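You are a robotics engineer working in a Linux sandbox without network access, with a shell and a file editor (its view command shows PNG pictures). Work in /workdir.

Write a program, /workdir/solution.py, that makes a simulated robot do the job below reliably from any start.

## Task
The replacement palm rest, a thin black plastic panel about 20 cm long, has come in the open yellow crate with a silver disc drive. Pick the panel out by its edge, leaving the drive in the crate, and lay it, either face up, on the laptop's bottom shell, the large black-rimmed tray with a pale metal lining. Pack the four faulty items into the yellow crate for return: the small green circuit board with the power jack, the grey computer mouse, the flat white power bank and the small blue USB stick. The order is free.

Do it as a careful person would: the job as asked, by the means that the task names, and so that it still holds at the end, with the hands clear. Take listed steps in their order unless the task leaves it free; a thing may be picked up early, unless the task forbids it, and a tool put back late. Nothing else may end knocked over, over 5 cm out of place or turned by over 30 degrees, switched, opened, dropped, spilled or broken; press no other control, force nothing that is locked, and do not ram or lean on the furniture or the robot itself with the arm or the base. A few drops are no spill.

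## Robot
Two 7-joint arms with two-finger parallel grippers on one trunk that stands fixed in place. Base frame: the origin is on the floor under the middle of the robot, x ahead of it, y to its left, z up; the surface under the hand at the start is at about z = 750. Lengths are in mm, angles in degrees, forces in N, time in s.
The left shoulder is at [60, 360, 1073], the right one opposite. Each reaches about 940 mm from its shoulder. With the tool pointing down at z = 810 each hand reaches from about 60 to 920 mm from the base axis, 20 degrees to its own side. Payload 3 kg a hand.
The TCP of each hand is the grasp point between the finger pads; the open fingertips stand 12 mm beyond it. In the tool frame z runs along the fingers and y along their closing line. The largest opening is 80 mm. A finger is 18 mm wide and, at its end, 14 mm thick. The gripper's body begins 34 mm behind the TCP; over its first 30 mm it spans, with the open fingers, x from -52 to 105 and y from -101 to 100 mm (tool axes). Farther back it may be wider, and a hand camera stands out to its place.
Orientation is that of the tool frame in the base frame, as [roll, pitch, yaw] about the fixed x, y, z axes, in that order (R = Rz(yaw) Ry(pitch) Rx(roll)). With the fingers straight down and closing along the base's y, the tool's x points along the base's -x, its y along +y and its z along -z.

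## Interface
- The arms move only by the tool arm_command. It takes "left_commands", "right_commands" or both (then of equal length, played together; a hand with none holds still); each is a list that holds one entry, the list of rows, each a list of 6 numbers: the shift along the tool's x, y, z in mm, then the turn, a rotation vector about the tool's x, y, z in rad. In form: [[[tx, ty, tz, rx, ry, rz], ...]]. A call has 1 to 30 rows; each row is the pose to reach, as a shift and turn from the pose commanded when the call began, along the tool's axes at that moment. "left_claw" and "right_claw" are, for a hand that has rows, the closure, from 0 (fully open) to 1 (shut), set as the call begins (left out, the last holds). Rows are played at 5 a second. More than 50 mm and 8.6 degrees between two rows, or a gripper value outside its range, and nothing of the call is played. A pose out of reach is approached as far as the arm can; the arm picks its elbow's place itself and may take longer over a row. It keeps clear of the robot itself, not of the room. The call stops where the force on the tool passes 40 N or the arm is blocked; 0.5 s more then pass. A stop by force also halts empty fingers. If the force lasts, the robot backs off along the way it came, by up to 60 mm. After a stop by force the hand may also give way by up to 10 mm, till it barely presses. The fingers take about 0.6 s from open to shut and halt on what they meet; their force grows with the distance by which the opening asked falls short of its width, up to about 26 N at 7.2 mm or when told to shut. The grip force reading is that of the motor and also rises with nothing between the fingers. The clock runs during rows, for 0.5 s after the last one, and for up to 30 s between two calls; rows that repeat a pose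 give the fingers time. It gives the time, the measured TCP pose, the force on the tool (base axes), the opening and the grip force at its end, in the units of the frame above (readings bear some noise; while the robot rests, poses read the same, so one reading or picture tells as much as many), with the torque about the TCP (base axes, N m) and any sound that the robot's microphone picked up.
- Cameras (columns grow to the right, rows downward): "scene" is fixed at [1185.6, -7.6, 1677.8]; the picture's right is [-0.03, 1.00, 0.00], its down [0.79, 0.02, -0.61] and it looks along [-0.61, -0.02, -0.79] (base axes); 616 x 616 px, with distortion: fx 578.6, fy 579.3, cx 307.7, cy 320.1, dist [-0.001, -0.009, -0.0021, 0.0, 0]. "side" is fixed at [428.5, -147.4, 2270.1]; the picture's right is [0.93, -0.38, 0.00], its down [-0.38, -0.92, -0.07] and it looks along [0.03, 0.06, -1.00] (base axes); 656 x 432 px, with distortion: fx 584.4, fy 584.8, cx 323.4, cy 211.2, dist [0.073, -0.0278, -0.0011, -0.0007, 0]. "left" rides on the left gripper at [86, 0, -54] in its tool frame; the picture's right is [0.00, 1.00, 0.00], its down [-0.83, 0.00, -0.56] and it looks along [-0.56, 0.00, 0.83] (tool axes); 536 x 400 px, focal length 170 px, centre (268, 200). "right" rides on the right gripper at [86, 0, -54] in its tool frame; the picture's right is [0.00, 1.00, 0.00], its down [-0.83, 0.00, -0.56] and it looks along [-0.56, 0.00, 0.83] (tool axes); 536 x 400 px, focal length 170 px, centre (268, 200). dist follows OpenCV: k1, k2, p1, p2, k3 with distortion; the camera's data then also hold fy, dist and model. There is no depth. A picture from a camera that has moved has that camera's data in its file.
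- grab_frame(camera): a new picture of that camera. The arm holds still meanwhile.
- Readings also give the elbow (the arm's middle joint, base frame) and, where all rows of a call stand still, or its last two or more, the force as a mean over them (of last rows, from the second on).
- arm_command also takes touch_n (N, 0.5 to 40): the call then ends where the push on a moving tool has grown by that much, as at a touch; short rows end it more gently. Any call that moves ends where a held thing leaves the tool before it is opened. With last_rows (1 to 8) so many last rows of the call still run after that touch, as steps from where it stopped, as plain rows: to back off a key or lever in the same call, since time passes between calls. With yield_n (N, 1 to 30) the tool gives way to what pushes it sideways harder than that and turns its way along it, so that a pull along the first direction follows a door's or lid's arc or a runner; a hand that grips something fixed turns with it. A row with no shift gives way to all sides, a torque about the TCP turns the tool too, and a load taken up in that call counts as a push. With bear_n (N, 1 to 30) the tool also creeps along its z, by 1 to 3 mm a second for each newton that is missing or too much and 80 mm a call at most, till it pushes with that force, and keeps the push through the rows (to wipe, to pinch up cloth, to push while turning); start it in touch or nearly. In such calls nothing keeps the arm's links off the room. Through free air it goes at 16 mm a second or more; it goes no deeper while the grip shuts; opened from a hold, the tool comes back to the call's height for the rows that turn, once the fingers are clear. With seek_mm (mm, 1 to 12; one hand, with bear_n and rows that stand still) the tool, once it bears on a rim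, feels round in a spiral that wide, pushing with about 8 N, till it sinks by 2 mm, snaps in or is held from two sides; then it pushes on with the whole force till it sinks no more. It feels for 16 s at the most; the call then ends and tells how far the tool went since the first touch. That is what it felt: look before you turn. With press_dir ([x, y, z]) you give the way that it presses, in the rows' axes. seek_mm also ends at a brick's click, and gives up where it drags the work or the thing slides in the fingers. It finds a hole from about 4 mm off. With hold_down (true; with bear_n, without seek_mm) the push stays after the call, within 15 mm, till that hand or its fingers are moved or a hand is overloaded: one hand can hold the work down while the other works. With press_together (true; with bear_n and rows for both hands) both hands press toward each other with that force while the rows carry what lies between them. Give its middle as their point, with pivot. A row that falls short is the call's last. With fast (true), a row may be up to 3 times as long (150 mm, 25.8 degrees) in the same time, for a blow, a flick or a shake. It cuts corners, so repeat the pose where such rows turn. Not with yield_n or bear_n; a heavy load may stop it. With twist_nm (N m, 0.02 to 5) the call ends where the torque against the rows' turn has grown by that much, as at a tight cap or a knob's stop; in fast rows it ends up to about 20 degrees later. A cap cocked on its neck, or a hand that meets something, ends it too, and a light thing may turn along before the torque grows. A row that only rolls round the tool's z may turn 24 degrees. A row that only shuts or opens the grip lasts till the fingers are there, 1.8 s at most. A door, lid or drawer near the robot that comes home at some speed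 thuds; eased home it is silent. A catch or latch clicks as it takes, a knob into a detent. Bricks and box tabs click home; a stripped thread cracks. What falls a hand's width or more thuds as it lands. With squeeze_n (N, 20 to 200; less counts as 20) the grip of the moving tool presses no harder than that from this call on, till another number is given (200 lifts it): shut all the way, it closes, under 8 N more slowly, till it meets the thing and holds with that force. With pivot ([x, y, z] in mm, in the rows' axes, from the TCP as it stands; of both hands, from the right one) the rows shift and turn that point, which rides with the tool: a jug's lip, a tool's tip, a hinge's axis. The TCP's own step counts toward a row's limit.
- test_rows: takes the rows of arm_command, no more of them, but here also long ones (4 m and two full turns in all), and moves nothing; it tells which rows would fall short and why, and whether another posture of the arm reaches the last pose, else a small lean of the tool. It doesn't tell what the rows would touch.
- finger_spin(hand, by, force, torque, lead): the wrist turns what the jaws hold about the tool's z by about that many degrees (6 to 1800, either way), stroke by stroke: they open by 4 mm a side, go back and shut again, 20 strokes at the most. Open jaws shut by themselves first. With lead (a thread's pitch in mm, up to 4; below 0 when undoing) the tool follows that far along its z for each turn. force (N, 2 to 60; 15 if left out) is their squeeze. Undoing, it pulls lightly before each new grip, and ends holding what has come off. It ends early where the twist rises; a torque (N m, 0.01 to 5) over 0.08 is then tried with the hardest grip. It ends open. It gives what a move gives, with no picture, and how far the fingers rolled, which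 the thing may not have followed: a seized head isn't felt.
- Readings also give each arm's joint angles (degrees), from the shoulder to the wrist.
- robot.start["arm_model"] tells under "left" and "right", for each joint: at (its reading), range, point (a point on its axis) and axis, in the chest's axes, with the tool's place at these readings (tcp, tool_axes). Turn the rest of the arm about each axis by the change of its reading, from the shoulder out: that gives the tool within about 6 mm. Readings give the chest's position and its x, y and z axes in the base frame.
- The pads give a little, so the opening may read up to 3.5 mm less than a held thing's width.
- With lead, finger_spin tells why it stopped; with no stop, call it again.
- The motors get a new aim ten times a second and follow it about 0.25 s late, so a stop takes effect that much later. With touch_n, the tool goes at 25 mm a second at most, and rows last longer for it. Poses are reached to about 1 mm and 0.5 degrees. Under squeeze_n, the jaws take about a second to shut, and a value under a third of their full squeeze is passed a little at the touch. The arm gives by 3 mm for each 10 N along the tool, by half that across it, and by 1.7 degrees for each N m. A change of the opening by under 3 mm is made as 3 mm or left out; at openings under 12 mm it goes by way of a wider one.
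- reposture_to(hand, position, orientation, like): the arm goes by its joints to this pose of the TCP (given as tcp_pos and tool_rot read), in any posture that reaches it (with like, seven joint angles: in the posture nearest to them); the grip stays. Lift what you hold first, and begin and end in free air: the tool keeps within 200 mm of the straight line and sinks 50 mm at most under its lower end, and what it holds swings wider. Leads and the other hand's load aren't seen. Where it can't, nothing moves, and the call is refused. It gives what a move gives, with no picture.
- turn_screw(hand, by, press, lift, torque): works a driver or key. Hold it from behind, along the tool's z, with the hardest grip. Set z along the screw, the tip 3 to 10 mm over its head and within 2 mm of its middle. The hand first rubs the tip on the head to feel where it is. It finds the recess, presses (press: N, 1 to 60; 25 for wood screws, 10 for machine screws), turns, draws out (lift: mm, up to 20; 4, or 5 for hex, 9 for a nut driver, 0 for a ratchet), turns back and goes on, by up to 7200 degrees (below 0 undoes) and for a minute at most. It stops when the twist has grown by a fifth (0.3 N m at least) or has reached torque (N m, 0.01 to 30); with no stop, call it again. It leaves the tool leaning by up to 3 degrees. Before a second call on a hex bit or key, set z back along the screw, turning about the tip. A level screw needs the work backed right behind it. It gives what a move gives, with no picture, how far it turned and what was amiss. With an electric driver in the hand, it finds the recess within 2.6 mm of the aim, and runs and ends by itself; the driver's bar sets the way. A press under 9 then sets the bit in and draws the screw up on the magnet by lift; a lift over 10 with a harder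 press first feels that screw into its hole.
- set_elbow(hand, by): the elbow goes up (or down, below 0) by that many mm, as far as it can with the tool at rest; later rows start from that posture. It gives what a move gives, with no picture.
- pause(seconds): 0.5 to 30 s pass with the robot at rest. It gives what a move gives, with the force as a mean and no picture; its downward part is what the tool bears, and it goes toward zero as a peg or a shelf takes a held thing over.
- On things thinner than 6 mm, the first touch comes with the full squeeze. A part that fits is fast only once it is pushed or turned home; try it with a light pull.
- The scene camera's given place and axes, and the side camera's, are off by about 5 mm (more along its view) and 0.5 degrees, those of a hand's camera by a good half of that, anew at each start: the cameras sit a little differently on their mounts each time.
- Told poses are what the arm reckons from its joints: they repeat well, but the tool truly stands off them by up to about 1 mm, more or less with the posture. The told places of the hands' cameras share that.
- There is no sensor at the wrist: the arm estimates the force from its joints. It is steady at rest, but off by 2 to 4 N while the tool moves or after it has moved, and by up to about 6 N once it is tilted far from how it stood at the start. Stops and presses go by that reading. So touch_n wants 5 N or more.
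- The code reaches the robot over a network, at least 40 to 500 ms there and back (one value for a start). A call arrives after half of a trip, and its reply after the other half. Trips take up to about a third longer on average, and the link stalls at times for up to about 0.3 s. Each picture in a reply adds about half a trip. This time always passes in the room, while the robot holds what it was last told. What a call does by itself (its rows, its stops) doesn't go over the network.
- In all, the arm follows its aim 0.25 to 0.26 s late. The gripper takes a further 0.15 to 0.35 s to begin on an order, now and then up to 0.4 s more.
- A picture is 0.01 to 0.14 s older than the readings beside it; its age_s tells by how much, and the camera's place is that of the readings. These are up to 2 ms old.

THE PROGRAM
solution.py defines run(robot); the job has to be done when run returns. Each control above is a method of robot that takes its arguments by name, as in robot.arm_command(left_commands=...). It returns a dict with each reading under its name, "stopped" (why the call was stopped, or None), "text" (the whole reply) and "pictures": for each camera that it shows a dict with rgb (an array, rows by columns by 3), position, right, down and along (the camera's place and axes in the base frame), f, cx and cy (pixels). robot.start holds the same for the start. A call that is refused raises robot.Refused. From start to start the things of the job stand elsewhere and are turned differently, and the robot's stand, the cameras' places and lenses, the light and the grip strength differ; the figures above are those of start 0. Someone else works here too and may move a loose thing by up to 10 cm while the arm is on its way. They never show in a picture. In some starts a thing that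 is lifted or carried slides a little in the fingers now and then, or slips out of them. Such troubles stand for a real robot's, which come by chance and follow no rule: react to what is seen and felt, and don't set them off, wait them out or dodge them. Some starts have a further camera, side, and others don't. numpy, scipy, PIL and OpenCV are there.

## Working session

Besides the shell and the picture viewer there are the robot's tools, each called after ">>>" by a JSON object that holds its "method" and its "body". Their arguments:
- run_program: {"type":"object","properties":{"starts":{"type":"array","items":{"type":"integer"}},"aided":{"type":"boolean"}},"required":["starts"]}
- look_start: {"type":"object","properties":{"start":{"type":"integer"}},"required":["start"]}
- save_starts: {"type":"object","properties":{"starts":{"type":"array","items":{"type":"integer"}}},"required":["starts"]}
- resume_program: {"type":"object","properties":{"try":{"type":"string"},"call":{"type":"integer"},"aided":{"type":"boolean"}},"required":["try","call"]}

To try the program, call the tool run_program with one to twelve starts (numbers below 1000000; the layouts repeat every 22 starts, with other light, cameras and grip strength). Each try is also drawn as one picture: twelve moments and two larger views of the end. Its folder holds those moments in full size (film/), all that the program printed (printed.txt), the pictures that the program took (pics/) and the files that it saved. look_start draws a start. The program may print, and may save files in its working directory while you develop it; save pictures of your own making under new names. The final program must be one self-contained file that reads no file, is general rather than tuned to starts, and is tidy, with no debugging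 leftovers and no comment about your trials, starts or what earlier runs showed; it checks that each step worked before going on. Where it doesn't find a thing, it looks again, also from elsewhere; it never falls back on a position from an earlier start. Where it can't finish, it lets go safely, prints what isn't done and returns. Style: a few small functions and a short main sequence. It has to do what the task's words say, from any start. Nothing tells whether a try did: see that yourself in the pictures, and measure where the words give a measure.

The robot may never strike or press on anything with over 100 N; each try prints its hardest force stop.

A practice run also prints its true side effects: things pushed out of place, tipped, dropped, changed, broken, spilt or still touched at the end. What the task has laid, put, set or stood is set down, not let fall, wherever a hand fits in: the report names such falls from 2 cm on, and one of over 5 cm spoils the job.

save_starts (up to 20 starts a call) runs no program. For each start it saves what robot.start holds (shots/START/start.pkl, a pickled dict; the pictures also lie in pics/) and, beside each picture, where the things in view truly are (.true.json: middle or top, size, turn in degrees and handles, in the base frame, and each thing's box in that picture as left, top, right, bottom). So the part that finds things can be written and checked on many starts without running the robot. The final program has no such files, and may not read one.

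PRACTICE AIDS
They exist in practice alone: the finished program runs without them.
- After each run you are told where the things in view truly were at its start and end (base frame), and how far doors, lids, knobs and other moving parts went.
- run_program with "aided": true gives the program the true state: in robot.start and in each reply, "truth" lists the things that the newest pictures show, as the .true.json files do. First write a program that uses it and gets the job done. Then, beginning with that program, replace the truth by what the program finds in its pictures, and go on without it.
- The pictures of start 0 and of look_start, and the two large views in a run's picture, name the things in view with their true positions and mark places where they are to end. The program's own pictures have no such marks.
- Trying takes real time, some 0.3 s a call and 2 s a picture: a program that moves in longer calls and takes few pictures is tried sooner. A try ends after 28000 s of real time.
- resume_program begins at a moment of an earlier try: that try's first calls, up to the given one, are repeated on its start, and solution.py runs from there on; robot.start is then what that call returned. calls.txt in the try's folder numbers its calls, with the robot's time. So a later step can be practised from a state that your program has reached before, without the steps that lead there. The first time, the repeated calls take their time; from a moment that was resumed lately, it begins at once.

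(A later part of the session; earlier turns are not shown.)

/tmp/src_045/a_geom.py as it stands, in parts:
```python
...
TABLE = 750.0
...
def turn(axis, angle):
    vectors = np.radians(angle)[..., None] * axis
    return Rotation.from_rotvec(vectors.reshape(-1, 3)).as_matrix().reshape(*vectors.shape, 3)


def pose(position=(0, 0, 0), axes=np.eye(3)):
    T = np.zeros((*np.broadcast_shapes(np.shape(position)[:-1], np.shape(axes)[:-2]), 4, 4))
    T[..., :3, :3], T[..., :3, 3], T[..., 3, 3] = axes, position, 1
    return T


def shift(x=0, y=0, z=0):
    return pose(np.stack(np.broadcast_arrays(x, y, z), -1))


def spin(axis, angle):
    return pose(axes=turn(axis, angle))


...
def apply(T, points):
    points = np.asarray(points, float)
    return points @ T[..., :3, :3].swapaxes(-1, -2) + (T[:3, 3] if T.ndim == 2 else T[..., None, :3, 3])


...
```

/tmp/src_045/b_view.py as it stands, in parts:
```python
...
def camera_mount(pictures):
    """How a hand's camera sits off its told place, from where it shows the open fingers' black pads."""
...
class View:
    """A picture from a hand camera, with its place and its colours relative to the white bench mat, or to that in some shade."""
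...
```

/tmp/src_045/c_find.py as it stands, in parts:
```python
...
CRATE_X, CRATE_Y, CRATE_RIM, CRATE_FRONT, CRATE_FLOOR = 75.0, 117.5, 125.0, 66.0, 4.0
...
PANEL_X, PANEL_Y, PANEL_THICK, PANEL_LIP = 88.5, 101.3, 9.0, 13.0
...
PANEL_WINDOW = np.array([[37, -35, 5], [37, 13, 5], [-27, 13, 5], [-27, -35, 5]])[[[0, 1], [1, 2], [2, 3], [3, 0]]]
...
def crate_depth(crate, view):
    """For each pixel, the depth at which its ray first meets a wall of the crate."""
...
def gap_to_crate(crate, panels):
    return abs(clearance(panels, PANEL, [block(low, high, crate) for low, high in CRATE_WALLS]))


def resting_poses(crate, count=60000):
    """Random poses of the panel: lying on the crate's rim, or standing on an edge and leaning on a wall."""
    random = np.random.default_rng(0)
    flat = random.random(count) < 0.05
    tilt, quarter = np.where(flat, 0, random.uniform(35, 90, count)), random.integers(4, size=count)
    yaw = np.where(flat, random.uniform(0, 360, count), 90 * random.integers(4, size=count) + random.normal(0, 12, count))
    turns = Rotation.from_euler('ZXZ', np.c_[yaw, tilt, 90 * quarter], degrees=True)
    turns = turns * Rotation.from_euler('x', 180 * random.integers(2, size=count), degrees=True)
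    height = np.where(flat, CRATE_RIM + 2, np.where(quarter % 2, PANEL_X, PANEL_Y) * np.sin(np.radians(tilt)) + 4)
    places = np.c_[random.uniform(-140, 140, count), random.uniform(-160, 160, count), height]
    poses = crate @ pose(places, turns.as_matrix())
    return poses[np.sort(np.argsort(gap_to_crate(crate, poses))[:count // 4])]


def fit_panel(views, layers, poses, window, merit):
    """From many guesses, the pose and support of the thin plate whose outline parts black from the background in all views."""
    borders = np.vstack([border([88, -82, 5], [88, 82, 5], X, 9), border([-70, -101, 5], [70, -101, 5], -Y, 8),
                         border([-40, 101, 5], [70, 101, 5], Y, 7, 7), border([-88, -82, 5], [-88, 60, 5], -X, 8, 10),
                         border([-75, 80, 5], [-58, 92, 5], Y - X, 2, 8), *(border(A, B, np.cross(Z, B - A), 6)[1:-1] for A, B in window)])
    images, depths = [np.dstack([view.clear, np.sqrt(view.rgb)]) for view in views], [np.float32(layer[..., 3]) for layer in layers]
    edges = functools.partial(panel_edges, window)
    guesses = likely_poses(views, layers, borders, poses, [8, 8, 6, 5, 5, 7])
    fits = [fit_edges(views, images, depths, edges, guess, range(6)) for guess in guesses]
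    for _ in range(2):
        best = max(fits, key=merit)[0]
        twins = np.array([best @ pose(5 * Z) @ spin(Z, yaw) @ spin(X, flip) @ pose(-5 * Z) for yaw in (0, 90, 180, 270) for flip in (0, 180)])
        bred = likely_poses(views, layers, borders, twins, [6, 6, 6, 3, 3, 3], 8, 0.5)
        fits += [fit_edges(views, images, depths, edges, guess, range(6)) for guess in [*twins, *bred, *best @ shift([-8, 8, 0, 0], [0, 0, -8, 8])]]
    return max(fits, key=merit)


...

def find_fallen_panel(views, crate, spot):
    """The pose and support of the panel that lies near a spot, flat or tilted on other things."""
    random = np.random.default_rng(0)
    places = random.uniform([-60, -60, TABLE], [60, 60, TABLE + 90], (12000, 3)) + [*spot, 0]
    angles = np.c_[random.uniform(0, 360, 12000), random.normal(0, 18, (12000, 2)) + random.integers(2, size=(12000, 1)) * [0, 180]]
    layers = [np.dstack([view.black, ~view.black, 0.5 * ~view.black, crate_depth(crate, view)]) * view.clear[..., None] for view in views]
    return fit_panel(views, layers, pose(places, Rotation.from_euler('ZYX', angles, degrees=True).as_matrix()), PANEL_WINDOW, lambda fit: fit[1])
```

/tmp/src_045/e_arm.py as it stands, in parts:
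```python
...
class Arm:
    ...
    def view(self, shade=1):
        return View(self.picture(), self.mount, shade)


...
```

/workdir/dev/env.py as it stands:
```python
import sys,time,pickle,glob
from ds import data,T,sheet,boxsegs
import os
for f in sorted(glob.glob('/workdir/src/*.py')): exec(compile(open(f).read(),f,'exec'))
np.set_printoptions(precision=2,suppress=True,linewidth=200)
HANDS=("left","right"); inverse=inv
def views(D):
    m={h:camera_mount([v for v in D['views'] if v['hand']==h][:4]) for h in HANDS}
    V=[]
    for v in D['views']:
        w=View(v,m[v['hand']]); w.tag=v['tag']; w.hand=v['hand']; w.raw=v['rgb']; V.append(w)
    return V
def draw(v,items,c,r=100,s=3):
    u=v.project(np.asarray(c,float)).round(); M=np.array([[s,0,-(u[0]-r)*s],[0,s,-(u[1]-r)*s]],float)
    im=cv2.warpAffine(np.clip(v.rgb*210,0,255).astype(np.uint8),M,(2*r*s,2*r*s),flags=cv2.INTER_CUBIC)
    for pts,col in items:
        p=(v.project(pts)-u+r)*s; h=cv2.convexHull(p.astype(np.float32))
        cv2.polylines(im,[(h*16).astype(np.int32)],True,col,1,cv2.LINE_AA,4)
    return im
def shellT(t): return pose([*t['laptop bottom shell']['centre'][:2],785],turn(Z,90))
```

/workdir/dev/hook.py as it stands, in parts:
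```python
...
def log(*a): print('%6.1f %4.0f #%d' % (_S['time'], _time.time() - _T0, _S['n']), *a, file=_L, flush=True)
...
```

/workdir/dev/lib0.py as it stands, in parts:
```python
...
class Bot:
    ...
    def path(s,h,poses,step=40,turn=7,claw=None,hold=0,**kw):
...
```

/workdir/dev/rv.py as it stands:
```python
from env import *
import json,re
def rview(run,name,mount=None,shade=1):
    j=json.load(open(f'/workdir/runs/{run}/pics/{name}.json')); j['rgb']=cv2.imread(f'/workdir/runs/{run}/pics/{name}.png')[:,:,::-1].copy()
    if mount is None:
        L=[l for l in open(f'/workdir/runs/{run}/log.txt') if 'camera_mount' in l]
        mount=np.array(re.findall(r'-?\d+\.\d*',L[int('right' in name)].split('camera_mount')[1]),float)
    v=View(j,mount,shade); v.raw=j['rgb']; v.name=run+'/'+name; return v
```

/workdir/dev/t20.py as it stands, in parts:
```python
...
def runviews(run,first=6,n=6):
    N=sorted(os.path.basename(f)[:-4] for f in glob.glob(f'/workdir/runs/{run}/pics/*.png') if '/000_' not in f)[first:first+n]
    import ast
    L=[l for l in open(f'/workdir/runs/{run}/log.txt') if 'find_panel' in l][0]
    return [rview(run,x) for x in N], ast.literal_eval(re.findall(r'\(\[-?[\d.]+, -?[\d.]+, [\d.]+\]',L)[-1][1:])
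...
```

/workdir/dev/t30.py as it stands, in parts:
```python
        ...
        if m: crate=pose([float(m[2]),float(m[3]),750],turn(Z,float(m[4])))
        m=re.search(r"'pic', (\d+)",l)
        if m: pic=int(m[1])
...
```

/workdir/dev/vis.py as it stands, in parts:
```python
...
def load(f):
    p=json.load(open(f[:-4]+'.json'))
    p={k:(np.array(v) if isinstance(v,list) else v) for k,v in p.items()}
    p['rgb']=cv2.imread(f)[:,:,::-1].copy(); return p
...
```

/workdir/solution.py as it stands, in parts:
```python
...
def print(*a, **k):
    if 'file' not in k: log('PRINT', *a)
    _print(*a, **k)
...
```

>>> {"method": "resume_program", "body": {"try": "046_start237", "call": 48, "aided": true}}

```text
start 237: the program ran to its end; ended at 203 s after 48 calls; force stops 0; side effects: none; picture: runs/047_start237/film.png
truly, at the start (base frame, mm): palm rest middle [360.0, -100.0, 881.0], turned -180.0 degrees; laptop bottom shell middle [731.0, -67.0, 775.0], turned 90.0 degrees; power bank middle [421.0, 464.0, 757.0], turned 20.0 degrees; parts bin middle [381.0, -57.0, 812.0], turned 26.0 degrees; power jack board middle [416.0, 149.0, 757.0], turned 172.0 degrees; computer mouse middle [357.0, -383.0, 769.0], turned -110.0 degrees; usb stick middle [323.0, 130.0, 754.0], turned 40.0 degrees; disc drive middle [356.0, -108.0, 890.0], turned -173.0 degrees; tweezers leg middle [552.0, 203.0, 754.0], turned to -0.0 degrees (shut 0.0, open 6.0); tweezers middle [558.0, 206.0, 754.0], turned 90.0 degrees; disc drive tray middle [352.0, -119.0, 889.0], slid to 0.0 (shut 0.0, open 95.0); steel parts dish middle [630.0, 250.0, 759.0], turned 86.0 degrees; soldering iron cord middle [732.0, -327.0, 777.0]; small plastic cup middle [600.0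, 430.0, 772.0], turned 90.0 degrees; laptop display middle [746.0, -81.0, 758.0], turned 90.0 degrees
truly, at the end (base frame, mm): palm rest middle [555.0, -64.0, 839.0], turned 175.0 degrees; laptop bottom shell middle [731.0, -67.0, 775.0], turned 90.0 degrees; power bank middle [421.0, 464.0, 757.0], turned 20.0 degrees; parts bin middle [374.0, -60.0, 812.0], turned 26.0 degrees; power jack board middle [416.0, 149.0, 757.0], turned 172.0 degrees; computer mouse middle [357.0, -383.0, 769.0], turned -110.0 degrees; usb stick middle [323.0, 130.0, 754.0], turned 40.0 degrees; soldering iron cord middle [732.0, -327.0, 777.0]; disc drive tray middle [375.0, -78.0, 759.0], slid to 0.0 (shut 0.0, open 95.0); disc drive middle [375.0, -67.0, 760.0], turned -154.0 degrees; soldering iron plug middle [615.0, -520.0, 807.0], turned 90.0 degrees; laptop display middle [746.0, -81.0, 758.0], turned 90.0 degrees; display hinge rail middle [791.0, -265.0, 754.0], turned 177.0 degrees; copper braid coil middle [843.0, -283.0, 752.0], turned 90.0 degrees; bench socket switch middle [615.0, -598.0, 789.0], turned to -14.0 degrees (shut -14.0, open 14.0); white aerial wire middle [858.0, -140.0, 762.0]
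truly, parts that move: tweezers leg turns from 0 (shut) to 6 (open) degrees: -0 at the start, -0 to -0 on the way, -0 at the end; disc drive tray slides from 0 (shut) to 95 (open) mm: 0 at the start, 0 to 0 on the way, 0 at the end; multimeter dial turns from 0 (shut) to 120 (open) degrees: 0 at the start, 0 to 0 on the way, 0 at the end; bit case lid turns from 0 (shut) to 180 (open) degrees: 180 at the start, 180 to 180 on the way, 180 at the end; bench socket switch turns from -14 (shut) to 14 (open) degrees: -14 at the start, -14 to -14 on the way, -14 at the end
{'name': 'palm rest', 'centre': [555.0, -64.0, 839.0], 'size': [178.0, 204.0, 13.0], 'yaw': 175.0, 'tilt': 90, 'foot_top_z': [750.0, 928.0]}
```

```bash
cd /workdir; cp /tmp/final_045.py solution.py; cat > dev/t50.py <<'EOF'
import sys; sys.path.insert(0,'/workdir/dev')
from env import *
from PIL import Image
D=pickle.load(open('/workdir/runs/047_start237/stand.pkl','rb'))
rows=[]
for spot,m,pics in D['sets']:
    rows.append(np.hstack([np.asarray(p['rgb'])[:300,60:476] for p in pics]+[np.zeros((300,416,3),np.uint8)]*(3-len(pics))))
Image.fromarray(np.vstack(rows[:3])).save('/workdir/v/stand.png')
print(D['crate'][:3,3],D['shell'][:3,3],[s[0] for s in D['sets']])
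EOF
python3 dev/t50.py
```

```text
[374.6  -60.35 750.  ] [732. -63. 750.] [array([553.3 , -61.68, 750.  ]), array([553.3 ,  68.32, 750.  ]), array([553.3 , -61.68, 750.  ]), array([ 553.3 , -191.68,  750.  ])]
```

View /workdir/v/stand.png

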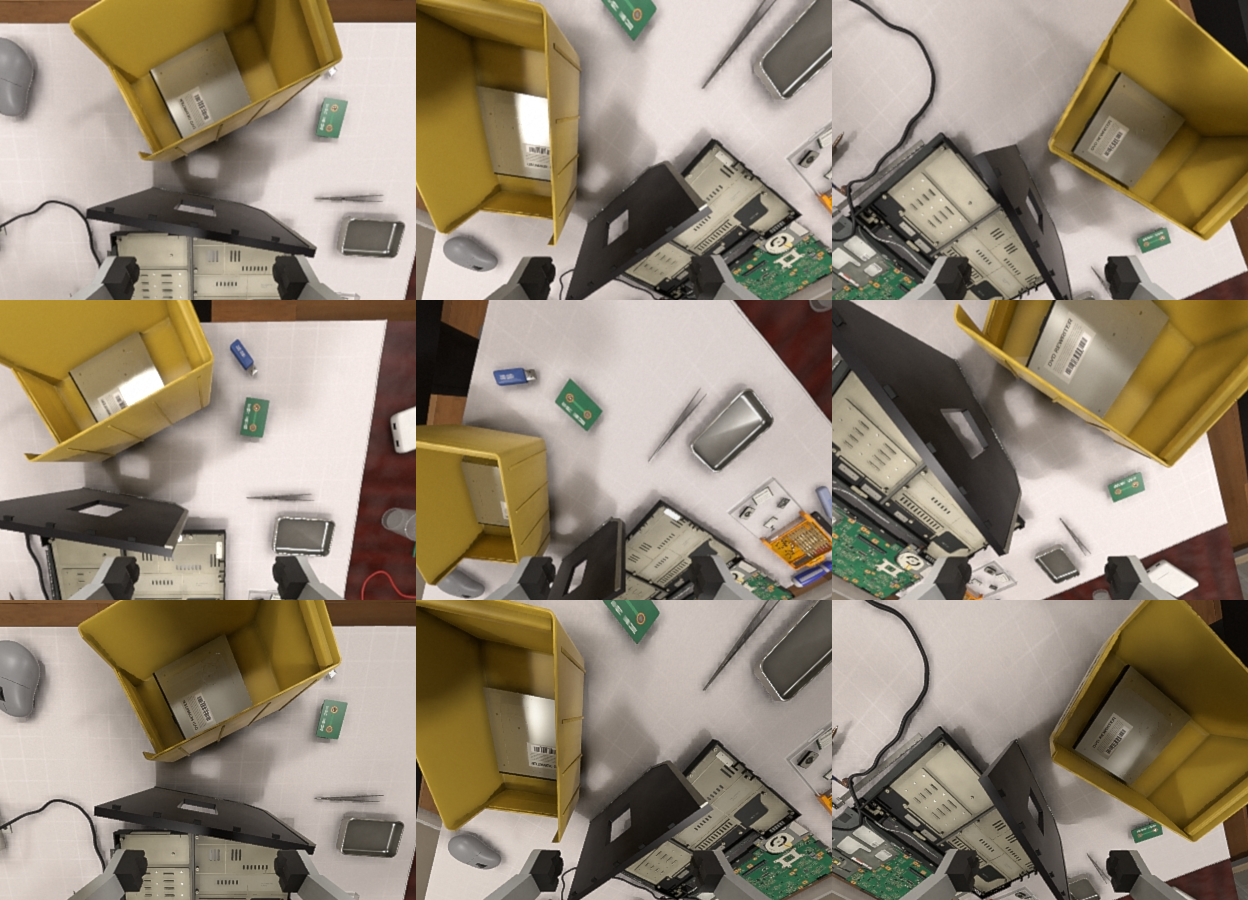

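```bash
cd /workdir; python3 - <<'EOF'
import re
p='src/c_find.py'; s=open(p).read()
old=s[s.index('def resting_poses'):s.index('def fit_panel')]
new='''def tilted_poses(random, yaw, tilt):
    """Poses of the panel over the origin, at those angles, with any face up and any edge on the ground."""
    quarter, flip = random.integers([4, 2], size=(len(yaw), 2)).T
    height = np.where(quarter % 2, PANEL_X, PANEL_Y) * np.sin(np.radians(tilt)) + 4
    return shift(z=height) @ spin(Z, yaw) @ spin(X, tilt) @ spin(Z, 90 * quarter) @ spin(X, 180 * flip)


def resting_poses(crate, count=60000):
    """Random poses of the panel: lying on the crate's rim, or standing on an edge and leaning on a wall."""
    random = np.random.default_rng(0)
    flat = random.random(count) < 0.05
    yaw = np.where(flat, random.uniform(0, 360, count), 90 * random.integers(4, size=count) + random.normal(0, 12, count))
    places = shift(random.uniform(-140, 140, count), random.uniform(-160, 160, count), flat * (CRATE_RIM - 2))
    poses = crate @ places @ tilted_poses(random, yaw, ~flat * random.uniform(35, 90, count))
    return poses[np.sort(np.argsort(gap_to_crate(crate, poses))[:count // 4])]


'''
s=s.replace(old,new)
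old=s[s.index('def find_fallen_panel'):]
new='''def find_fallen_panel(views, crate, spot, spread, tilts, count=24000):
    """The pose and support of the panel that lies or stands near a spot, on the bench or on other things."""
    random = np.random.default_rng(0)
    places = pose(random.uniform([-spread, -spread, TABLE], [spread, spread, TABLE + 45], (count, 3)) + [*spot, 0])
    poses = places @ tilted_poses(random, random.uniform(0, 360, count), random.uniform(*tilts, count))
    layers = [np.dstack([view.black, ~view.black, 0.5 * ~view.black, crate_depth(crate, view)]) * view.clear[..., None] for view in views]
    return fit_panel(views, layers, poses, PANEL_WINDOW, lambda fit: fit[1])

'''
s=s.replace(old,new)
open(p,'w').write(s)
EOF
tail -c 300 /tmp/src_045/c_find.py | cat -A | tail -3
cat > dev/t50.py <<'EOF'
import sys; sys.path.insert(0,'/workdir/dev')
from env import *
from PIL import Image
D=pickle.load(open('/workdir/runs/047_start237/stand.pkl','rb'))
for spot,m,pics in D['sets']:
    V=[View(p,m) for p in pics]
    for spread,tilts in ((150,(35,90)),(150,(0,90)),(60,(0,90))):
        t=time.time(); P,s=find_fallen_panel(V,D['crate'],spot[:2],spread,tilts)
        print(spot,spread,tilts,apply(P,6.5*Z),P[:3,2],round(s,1),round(time.time()-t,1))
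EOF
python3 dev/t50.py; grep -l fallen dev/*.py; grep -h fallen runs/0[34]*/log.txt | cut -c1-170 | tail -30
```

```text
)) * [0, 180]]$
    layers = [np.dstack([view.black, ~view.black, 0.5 * ~view.black, crate_depth(crate, view)]) * view.clear[..., None] for view in views]$
    return fit_panel(views, layers, pose(places, Rotation.from_euler('ZYX', angles, degrees=True).as_matrix()), PANEL_WINDOW, lambda fit: fit[1])$
[553.3  -61.68 750.  ] 150 (35, 90) [556.29 -64.83 837.36] [-0.98  0.18 -0.02] 48.3 1.3
[553.3  -61.68 750.  ] 150 (0, 90) [556.29 -64.82 837.29] [-0.98  0.18 -0.02] 48.3 1.1
[553.3  -61.68 750.  ] 60 (0, 90) [556.29 -64.83 837.32] [-0.98  0.18 -0.02] 48.3 1.2
[553.3   68.32 750.  ] 150 (35, 90) [556.12 -64.99 839.56] [-0.98  0.18 -0.03] 42.9 1.1
[553.3   68.32 750.  ] 150 (0, 90) [556.09 -65.03 839.59] [-0.98  0.18 -0.03] 42.8 1.2
[553.3   68.32 750.  ] 60 (0, 90) [620.63   2.26 874.26] [-0.75  0.37  0.55] 26.3 1.1
[553.3  -61.68 750.  ] 150 (35, 90) [557.5  -63.84 846.24] [-0.98  0.19 -0.  ] 44.7 1.2
[553.3  -61.68 750.  ] 150 (0, 90) [557.47 -64.68 838.  ] [-0.98  0.19 -0.02] 52.3 1.1
[553.3  -61.68 750.  ] 60 (0, 90) [557.47 -64.68 838.  ] [-0.98  0.19 -0.02] 52.3 1.2
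[ 553.3  -191.68  750.  ] 150 (35, 90) [556.75 -63.24 852.41] [-0.98  0.19  0.01] 44.7 1.1
[ 553.3  -191.68  750.  ] 150 (0, 90) [556.44 -66.21 842.53] [ 0.98 -0.19  0.03] 41.2 1.2
[ 553.3  -191.68  750.  ] 60 (0, 90) [ 570.91 -123.66  869.93] [-0.91  0.11 -0.4 ] 22.0 1.1
dev/hook.py
dev/t18.py
dev/t19.py
dev/t50.py
 294.8  342 #27 find_fallen_panel (array([908.5, 104.2, 793.8,  -0.9,  -4.2,  47.1]), np.float64(70.8), ([908.0, 103.0, 790.0], -133.0, 2), 'pic', 11)
 312.5  371 #33 find_fallen_panel (array([908.5, 104. , 793.5,  -1.9,  -4.2,  47.1]), np.float64(72.0), ([908.0, 103.0, 790.0], -133.0, 2), 'pic', 14)
 332.7  404 #41 find_fallen_panel (array([908.8, 103.8, 792.9,  -1.3,   0.4,  46.7]), np.float64(67.8), ([908.0, 103.0, 790.0], -133.0, 2), 'pic', 18)
 351.0  434 #47 find_fallen_panel (array([908.6, 104.1, 793.9,  -1.4,  -4.7,  47. ]), np.float64(71.3), ([908.0, 103.0, 790.0], -133.0, 2), 'pic', 21)
 369.6  463 #53 find_fallen_panel (array([908.7, 102.9, 791.2,   0.1,  -3.8,  46.5]), np.float64(65.4), ([908.0, 103.0, 790.0], -133.0, 2), 'pic', 24)
 388.0  493 #59 find_fallen_panel (array([909.4, 103.6, 792.7,  -0.3,   0.7,  47.1]), np.float64(67.2), ([908.0, 103.0, 790.0], -133.0, 2), 'pic', 27)
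 405.3  522 #65 find_fallen_panel (array([908.1, 104.2, 794.6,   0.6,  -0.1,  46.9]), np.float64(68.6), ([908.0, 103.0, 790.0], -133.0, 2), 'pic', 30)
 206.5  303 #37 find_fallen_panel (array([808.5,  99.5, 791.5,  -0.6,  -0.1,  27.3]), np.float64(65.8), ([809.0, 100.0, 791.0], -153.0, 0), 'pic', 15)
 201.7  244 #38 find_fallen_panel (array([670.4,  77.3, 787.9, 179.9,  -0.3, -64.3]), np.float64(61.4), ([669.0, 79.0, 787.0], 116.0, 180), 'pic', 15)
```

```bash
cd /workdir; cat dev/t19.py | head -40; echo ----; cat dev/ds.py | head -40; grep -l "find_panel" dev/t*.py
```

```text
from rv import *
V=[rview('025_start54',n) for n in ('025_right','028_right','031_right','036_left','040_left','043_left')]
cr,_=find_crate(V); P,sup=find_panel(V,cr); print(P[:3,3],sup)
W=[rview('025_start54',n) for n in ('100_right','103_right','105_right','110_left','114_left','116_left','119_left','124_right')]
Q,sup=find_panel(W,cr); print(Q[:3,3],sup)
ims=[]
for v in V:
    ims.append(draw(v,[(apply(P,PANEL_CORNERS),(255,0,0)),(apply(Q,PANEL_CORNERS),(0,255,0))],apply(cr,[0,0,100]),r=130,s=2))
sheet(ims,'a',3)
V=[rview('025_start48',n) for n in ('070_left','073_left','075_left')]
P,sup=find_fallen_panel(V,cr@shift(500),(637,1)); print(apply(P,6.5*Z),sup,[v.eye for v in V])
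sheet([draw(v,[(apply(P,PANEL_CORNERS),(255,0,0)),(apply(P,PANEL_WINDOW[:,0]),(0,255,0))],P[:3,3],r=100,s=3) for v in V],'b',3)
----
import pickle,glob,numpy as np,cv2
def data(s):
    f=glob.glob(f'/workdir/runs/01[56]_start{s}/data.pkl')[0]
    return pickle.load(open(f,'rb'))
def sheet(ims,out,cols,sc=1,labels=None):
    o=[]
    for i,im in enumerate(ims):
        im=np.ascontiguousarray(im)
        if im.ndim==2: im=cv2.cvtColor(np.clip(im,0,255).astype(np.uint8),cv2.COLOR_GRAY2RGB)
        im=np.clip(im,0,255).astype(np.uint8)
        if sc!=1: im=cv2.resize(im,None,fx=sc,fy=sc,interpolation=cv2.INTER_CUBIC if sc>1 else cv2.INTER_AREA)
        im=im.copy()
        if labels: cv2.putText(im,str(labels[i]),(4,14),0,0.5,(255,0,0),1)
        o.append(im)
    H=max(i.shape[0] for i in o);W=max(i.shape[1] for i in o)
    o=[cv2.copyMakeBorder(i,0,H-i.shape[0],0,W-i.shape[1],0) for i in o]
    while len(o)%cols: o.append(o[0]*0)
    cv2.imwrite('/workdir/v/'+out+'.png',np.vstack([np.hstack(o[i:i+cols]) for i in range(0,len(o),cols)])[:,:,::-1])
from vis import proj
from lib0 import *
def T(D): 
    t={x['name']:x for x in D['start']['truth']}
    for v in D['views']:
        for k,x in v['truth'].items(): t.setdefault(k,x)
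    return t
def crop(v,c,r=90,s=4):
    u=proj(v,c).round().astype(int); M=np.array([[s,0,-(u[0]-r)*s+(s-1)/2],[0,s,-(u[1]-r)*s+(s-1)/2]],float)
    im=cv2.warpAffine(v['rgb'],M,(2*r*s,2*r*s),flags=cv2.INTER_CUBIC)
    w=dict(v); w.update(f=v['f']*s,cx=(v['cx']-u[0]+r)*s,cy=(v['cy']-u[1]+r)*s,rgb=im); return w
def wire(w,segs,col=(0,255,255)):
    for a,b in segs:
        p=proj(w,np.array([a,b]))-0.5
        if np.isfinite(p).all(): cv2.line(w['rgb'],tuple((p[0]*16).astype(int).tolist()),tuple((p[1]*16).astype(int).tolist()),col,1,cv2.LINE_AA,4)
def boxsegs(lo,hi):
    import itertools
    P=list(itertools.product(*zip(lo,hi))); return np.array([(a,b) for a in P for b in P if a<b and sum(x!=y for x,y in zip(a,b))==1],float)
dev/t18.py
dev/t19.py
dev/t20.py
dev/t6.py
dev/t7.py
```

```bash
cd /workdir; for r in runs/03[4-9]_* runs/04*; do echo -n "$(basename $r):$(ls $r/pics 2>/dev/null | grep -c png) "; done; echo; ls runs/045_start224/pics | grep png | head -20 | tr '\n' ' '
```

```text
034_start164:40 034_start165:44 034_start166:39 034_start167:45 034_start168:37 034_start169:64 034_start170:48 034_start171:42 034_start172:37 034_start173:49 034_start174:37 034_start175:56 035_start169:52 035_start176:41 035_start177:45 035_start178:37 035_start179:37 035_start180:42 035_start181:37 035_start183:37 035_start184:53 035_start185:37 035_start186:40 035_start187:63 036_start187:0 037_start200:39 037_start201:39 037_start202:39 037_start203:37 037_start204:42 037_start205:37 037_start206:41 037_start207:37 037_start208:46 037_start209:41 037_start210:39 037_start211:41 038_start169:1 039_start169:1 040_start212:42 040_start213:53 040_start214:48 040_start215:37 040_start216:47 040_start217:88 040_start218:37 040_start219:42 040_start220:45 040_start221:51 041_start217:30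 042_start176:16 043_start186:2 044_start178:16 045_start222:40 045_start223:50 045_start224:38 045_start225:37 045_start226:63 045_start227:41 045_start228:37 045_start229:37 045_start230:40 045_start231:39 045_start232:39 045_start233:39 046_start234:42 046_start235:53 046_start236:48 046_start237:176 046_start238:37 046_start239:48 046_start240:42 046_start241:42 046_start242:45 046_start243:54 047_start237:20 
000_left.png 000_right.png 000_scene.png 000_side.png 006_left.png 009_left.png 012_left.png 018_right.png 020_right.png 024_right.png 027_right.png 030_right.png 033_right.png 039_left.png 042_left.png 045_left.png 073_left.png 078_right.png 081_right.png 084_right.png 
```

```bash
cd /workdir; python3 - <<'EOF'
p='dev/t51.py'; s=open(p).read()
s=s.replace("""    names=[n for n in names if not n.startswith('000')]
""","""    pic=lambda n: {'rgb':cv2.imread(f'/workdir/runs/{run}/pics/{n}.png')[:,:,::-1]}
    M={h:camera_mount([pic(n) for n in [n for n in names if h in n][:4]]) for h in ('left','right')}
    names=[n for n in names if not n.startswith('000')]
    rv=lambda n: rview(run,n,M[n.split('_')[1]])
""").replace("rview(run,n) for","rv(n) for").replace("03[67]_start*')","037_start*')+glob.glob('/workdir/runs/040_start*')").replace("Pool(4)","Pool(2)")
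open(p,'w').write(s)
EOF
timeout 570 python3 dev/t51.py
```

```text
037_start200 [359. -49. 882.] 62.7 62.7 [-0.  0.  0. -0.  0. -0.]
037_start201 [460.  50. 882.] 64.3 64.3 [ 0.  0.  0. -0.  0. -0.]
037_start202 [358. -49. 882.] 62.4 62.4 [-0.  0.  0.  0. -0.  0.]
037_start203 [359. -49. 882.] 57.5 57.5 [ 0.  0.  0. -0.  0. -0.]
037_start204 [407.   1. 882.] 63.8 63.8 [ 0.  0.  0.  0.  0. -0.]
037_start205 [310. -50. 882.] 58.3 58.3 [-0.  0.  0. -0.  0.  0.]
037_start206 [361. -50. 882.] 56.6 56.6 [ 0.  0.  0.  0. -0. -0.]
037_start207 [458. -51. 882.] 62.7 62.7 [-0. -0.  0. -0. -0. -0.]
037_start208 [471. -40. 838.] 29.9 29.9 [ 0.  0.  0. -0.  0. -0.]
037_start209 [309. -35. 841.] 54.8 54.8 [ 0.  0. -0.  0.  0.  0.]
037_start210 [414. -24. 848.] 48.5 48.5 [ 0.  0.  0. -0. -0. -0.]
037_start211 [360. -50. 882.] 60.7 60.7 [ 0.  0.  0.  0. -0.  0.]
040_start212 [409.   1. 882.] 56.6 56.6 [ 0.  0.  0.  0.  0. -0.]
040_start213 [ 325. -102.  835.] 27.1 27.1 [ 0.  0.  0. -0. -0.  0.]
040_start214 [396. -44. 829.] 36.7 36.7 [-0. -0. -0. -0.  0. -0.]
040_start215 [ 360. -100.  882.] 64.7 64.7 [0. 0. 0. 0. 0. 0.]
040_start216 [409. -50. 882.] 65.7 65.7 [ 0. -0.  0.  0.  0.  0.]
040_start217 [500. -13. 834.] 36.4 36.4 [ 0.  0.  0. -0. -0.  0.]
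040_start218 [409. -50. 882.] 67.9 67.9 [0. 0. 0. 0. 0. 0.]
040_start219 [359. -98. 882.] 53.4 53.4 [ 0.  0.  0. -0. -0.  0.]
040_start220 [460. -50. 882.] 65.7 65.7 [-0.  0.  0. -0.  0.  0.]
040_start221 [360.  10. 836.] 50.1 50.1 [-0.  0.  0. -0.  0. -0.]
045_start222 [360. -49. 882.] 62.2 62.2 [-0. -0.  0.  0. -0.  0.]
045_start223 [459.  51. 882.] 63.6 63.6 [ 0. -0.  0.  0.  0. -0.]
045_start224 [359. -51. 882.] 63.9 63.9 [ 0.  0.  0.  0. -0.  0.]
045_start225 [360. -50. 882.] 58.0 58.0 [ 0.  0.  0.  0.  0. -0.]
045_start226 [410.   1. 882.] 59.9 59.9 [ 0. -0.  0.  0.  0. -0.]
045_start227 [310. -50. 882.] 60.6 60.6 [ 0.  0.  0.  0.  0. -0.]
045_start228 [359. -50. 882.] 57.5 57.5 [ 0.  0.  0. -0.  0.  0.]
045_start229 [459. -51. 882.] 65.1 65.1 [-0. -0.  0. -0. -0. -0.]
045_start230 [471. -40. 838.] 28.5 28.5 [ 0.  0.  0.  0. -0. -0.]
045_start231 [311. -35. 840.] 54.1 54.1 [ 0.  0.  0. -0. -0. -0.]
045_start232 [414. -26. 848.] 49.1 49.1 [-0. -0.  0.  0. -0. -0.]
045_start233 [361. -50. 882.] 65.4 65.4 [ 0.  0.  0.  0.  0. -0.]
046_start234 [407.  -0. 882.] 58.3 58.3 [ 0. -0.  0.  0.  0. -0.]
046_start235 [327. -97. 835.] 30.5 30.5 [ 0.  0. -0.  0. -0. -0.]
046_start236 [396. -44. 829.] 33.2 33.2 [ 0. -0.  0. -0. -0.  0.]
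046_start237 [ 359. -100.  882.] 66.8 66.8 [-0. -0.  0. -0.  0.  0.]
046_start238 [410. -50. 882.] 66.9 66.9 [0. 0. 0. 0. 0. 0.]
046_start239 [500. -15. 833.] 32.9 32.9 [ 0. -0.  0.  0.  0. -0.]
046_start240 [409. -49. 882.] 67.0 67.0 [ 0.  0.  0.  0. -0. -0.]
046_start241 [ 359. -100.  882.] 63.5 63.5 [-0.  0.  0. -0.  0. -0.]
046_start242 [460. -48. 882.] 64.5 64.5 [ 0.  0.  0. -0. -0.  0.]
046_start243 [360.  10. 836.] 48.9 48.9 [ 0.  0.  0.  0.  0. -0.]
```

```bash
cd /workdir; sed -i "s/resting_poses=old_resting;/find_panel.__globals__['resting_poses']=old_resting;/; s/resting_poses=new_resting;/find_panel.__globals__['resting_poses']=new_resting;/" dev/t51.py; timeout 570 python3 dev/t51.py | awk '{print}' | sed 's/  */ /g'
```

```text
037_start200 [359. -49. 882.] 62.7 62.7 [ 0. 0. 0. -0. 0. -0.]
037_start201 [460. 50. 882.] 64.3 64.3 [-0. -0. 0. 0. 0. -0.]
037_start202 [358. -49. 882.] 62.4 62.4 [-0. 0. 0. 0. 0. -0.]
037_start203 [359. -49. 882.] 57.4 57.5 [ 0. 0. 0. -0. 0. -0.]
037_start204 [407. 1. 882.] 63.8 63.8 [-0. 0. 0. -0. 0. 0.]
037_start205 [310. -50. 882.] 58.3 58.3 [ 0. -0. 0. 0. 0. 0.]
037_start206 [361. -50. 882.] 56.6 56.6 [ 0. -0. 0. -0. 0. -0.]
037_start207 [459. -51. 882.] 62.7 62.7 [-0. -0. 0. 0. 0. -0.]
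037_start208 [471. -40. 838.] 30.0 29.9 [ 0.1 0. -0. -0. -0.1 -0. ]
037_start209 [309. -35. 841.] 54.8 54.8 [-0. -0. 0. -0. -0. 0.]
037_start210 [414. -24. 848.] 48.5 48.5 [-0. 0. -0. 0. -0. 0.]
037_start211 [360. -50. 882.] 60.7 60.7 [-0. -0. 0. -0. 0. 0.]
040_start212 [409. 1. 882.] 56.6 56.6 [-0. 0. 0. 0. 0. 0.]
040_start213 [ 325. -102. 835.] 27.1 27.1 [-0. -0.1 -0. -0.1 -0. 0.1]
040_start214 [396. -44. 829.] 36.7 36.7 [ 0. -0. -0. 0. -0. 0.]
040_start215 [ 360. -100. 882.] 64.7 64.7 [-0. -0. 0. -0. 0. -0.]
040_start216 [409. -50. 882.] 65.7 65.7 [ 0. -0. 0. -0. -0. 0.]
040_start217 [500. -13. 834.] 36.4 36.4 [ 0. 0. -0. 0. -0. -0.]
040_start218 [409. -50. 882.] 67.9 67.9 [-0. -0. 0. 0. -0. -0.]
040_start219 [359. -98. 882.] 53.3 53.4 [-0. 0. 0. -0. 0. -0.]
040_start220 [460. -50. 882.] 65.7 65.7 [-0. -0. 0. -0. -0. 0.]
040_start221 [360. 10. 836.] 50.1 50.1 [-0. 0. -0. -0. -0. 0.]
045_start222 [360. -49. 882.] 62.2 62.2 [ 0. -0. 0. 0. -0. -0.]
045_start223 [459. 51. 882.] 63.6 63.6 [-0. 0. 0. 0. 0. -0.]
045_start224 [359. -51. 882.] 63.9 63.9 [ 0. -0. 0. -0. 0. 0.]
045_start225 [360. -50. 882.] 58.0 58.0 [ 0. -0. 0. -0. 0. 0.]
045_start226 [410. 1. 882.] 60.0 59.9 [-0. -0. 0. -0. 0. -0.]
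045_start227 [310. -50. 882.] 60.6 60.6 [-0. -0. 0. 0. -0. 0.]
045_start228 [359. -50. 882.] 57.5 57.5 [-0. 0. 0. 0. 0. 0.]
045_start229 [459. -51. 882.] 65.1 65.1 [-0. -0. 0. -0. 0. 0.]
045_start230 [471. -40. 838.] 28.5 28.5 [-0. 0. 0. -0. 0. 0.]
045_start231 [311. -35. 840.] 54.1 54.1 [-0. -0. 0. -0. -0. -0.]
045_start232 [414. -26. 848.] 49.0 49.1 [ 0. -0. 0.1 -0.1 -0. 0. ]
045_start233 [361. -50. 882.] 65.4 65.4 [-0. 0. 0. 0. 0. 0.]
046_start234 [407. -0. 882.] 58.3 58.3 [-0. 0. 0. 0. 0. -0.]
046_start235 [327. -98. 834.] 30.6 30.5 [ 0.1 0. 0.1 0.1 0. -0.1]
046_start236 [396. -44. 829.] 33.1 33.2 [ 0. -0. 0. 0. -0. -0.]
046_start237 [ 359. -100. 882.] 66.8 66.8 [-0. 0. 0. -0. 0. 0.]
046_start238 [410. -50. 882.] 66.9 66.9 [-0. 0. 0. -0. 0. -0.]
046_start239 [499. -15. 833.] 32.9 32.9 [ 0. -0. -0. 0. -0. -0.]
046_start240 [409. -49. 882.] 67.0 67.0 [ 0. 0. 0. -0. 0. 0.]
046_start241 [ 359. -100. 882.] 63.5 63.5 [ 0. 0. 0. 0. -0. 0.]
046_start242 [460. -48. 882.] 64.5 64.5 [ 0. 0. 0. -0. -0. -0.]
046_start243 [360. 10. 836.] 48.9 48.9 [-0. 0. -0. -0. -0. 0.]
```

```bash
cd /workdir; cat > dev/t52.py <<'EOF'
import sys; sys.path.insert(0,'/workdir/dev')
from rv import *
def names(run): return [n for n in sorted(os.path.basename(f)[:-4] for f in glob.glob(f'/workdir/runs/{run}/pics/*.png')) if ('left' in n or 'right' in n) and not n.startswith('000')]
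for run in sorted(os.path.basename(os.path.dirname(f)) for f in glob.glob('/workdir/runs/0[234]*/log.txt')):
    L=open(f'/workdir/runs/{run}/log.txt').read().split('\n')
    hits=[l for l in L if 'find_fallen_panel' in l][:2]
    for l in hits:
        try:
            n=int(re.findall(r"'pic', (\d+)",l)[0]); est=np.array(re.findall(r'-?\d+\.\d*',l.split('find_fallen_panel')[1])[:7],float)
            c=[k for k in L[:L.index(l)] if 'find_crate' in k][-1]; c=np.array(re.findall(r'-?\d+\.\d*',c.split('find_crate')[1])[:6],float)
            cr=pose(c[:3],turn(Z,c[5]))
            V=[rview(run,k) for k in names(run)[n-3:n]]
        except Exception as e: print(run,'skip',repr(e)); continue
        print(run,'old',est[:3],est[6],l.split('),')[-2][-40:])
        for spread,tilts in ((60,(0,35)),(60,(0,90)),(150,(0,90))):
            P,s=find_fallen_panel(V,cr,est[:2]+[15,-10],spread,tilts); print('    ',spread,tilts,apply(P,6.5*Z).round(1),P[2,2].round(2),round(s,1))
EOF
timeout 570 python3 dev/t52.py
```

```text
025_start48 old [642.1   6.7 788.6] 57.6  ([632.0, 10.0, 791.0], 159.0, 3
     60 (0, 35) [633.2  10.1 790.2] 1.0 77.9
     60 (0, 90) [633.2  10.1 790.2] 1.0 77.9
     150 (0, 90) [633.2  10.1 790.2] 1.0 77.9
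025_start49 old [543.4  88.8 774. ] 62.9  ([542.0, 90.0, 779.0], -74.0, 10
     60 (0, 35) [542.7  88.3 776.4] 0.98 73.5
     60 (0, 90) [542.7  88.3 776.4] 0.98 73.5
     150 (0, 90) [542.7  88.3 776.4] 0.98 73.5
025_start51 old [539.1 -78.5 784.8] 77.9  ([540.0, -78.0, 786.0], 158.0, 14
     60 (0, 35) [539.1 -78.4 784.8] 0.96 78.3
     60 (0, 90) [539.1 -78.4 784.8] 0.96 78.3
     150 (0, 90) [539.1 -78.4 784.8] 0.96 78.3
025_start54 old [712.2  47.2 829.3] 65.0  ([714.0, 48.0, 832.0], -92.0, 31
     60 (0, 35) [712.2  47.2 829.3] 0.86 65.0
     60 (0, 90) [712.2  47.2 829.3] 0.86 65.0
     150 (0, 90) [712.2  47.2 829.3] 0.86 65.0
025_start54 old [712.   46.1 830.3] 63.5  ([714.0, 48.0, 832.0], -92.0, 31
     60 (0, 35) [712.   46.1 830.2] 0.86 63.5
     60 (0, 90) [712.   46.1 830.2] 0.86 63.5
     150 (0, 90) [712.   46.1 830.2] 0.86 63.7
028_start83 old [599.6 -57.8 785.8] 67.6  ([599.0, -59.0, 784.0], -43.0, 167
     60 (0, 35) [599.6 -57.9 785.7] -0.97 67.5
     60 (0, 90) [599.6 -57.9 785.7] -0.97 67.5
     150 (0, 90) [599.6 -57.9 785.7] -0.97 67.5
041_start217 old [908.5 104.2 793.8] 70.8  ([908.0, 103.0, 790.0], -133.0, 2
     60 (0, 35) [908.8 104.5 793.6] 1.0 68.9
     60 (0, 90) [908.6 104.6 793.9] 1.0 68.8
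     150 (0, 90) [908.6 104.6 794.1] 1.0 68.9
041_start217 old [908.5 104.  793.5] 72.0  ([908.0, 103.0, 790.0], -133.0, 2
     60 (0, 35) [908.5 104.6 793.5] 1.0 68.9
     60 (0, 90) [908.6 104.6 793.5] 1.0 69.0
     150 (0, 90) [908.5 104.6 793.6] 1.0 68.9
042_start176 old [808.5  99.5 791.5] 65.8  ([809.0, 100.0, 791.0], -153.0, 0
     60 (0, 35) [808.5  99.5 791.5] 1.0 65.9
     60 (0, 90) [808.5  99.5 791.5] 1.0 65.9
     150 (0, 90) [808.5  99.4 792. ] 1.0 65.9
044_start178 old [670.4  77.3 787.9] 61.4  ([669.0, 79.0, 787.0], 116.0, 180
     60 (0, 35) [670.4  77.3 787.9] -1.0 61.4
     60 (0, 90) [670.4  77.3 787.9] -1.0 61.4
     150 (0, 90) [670.4  77.3 787.9] -1.0 61.4
```

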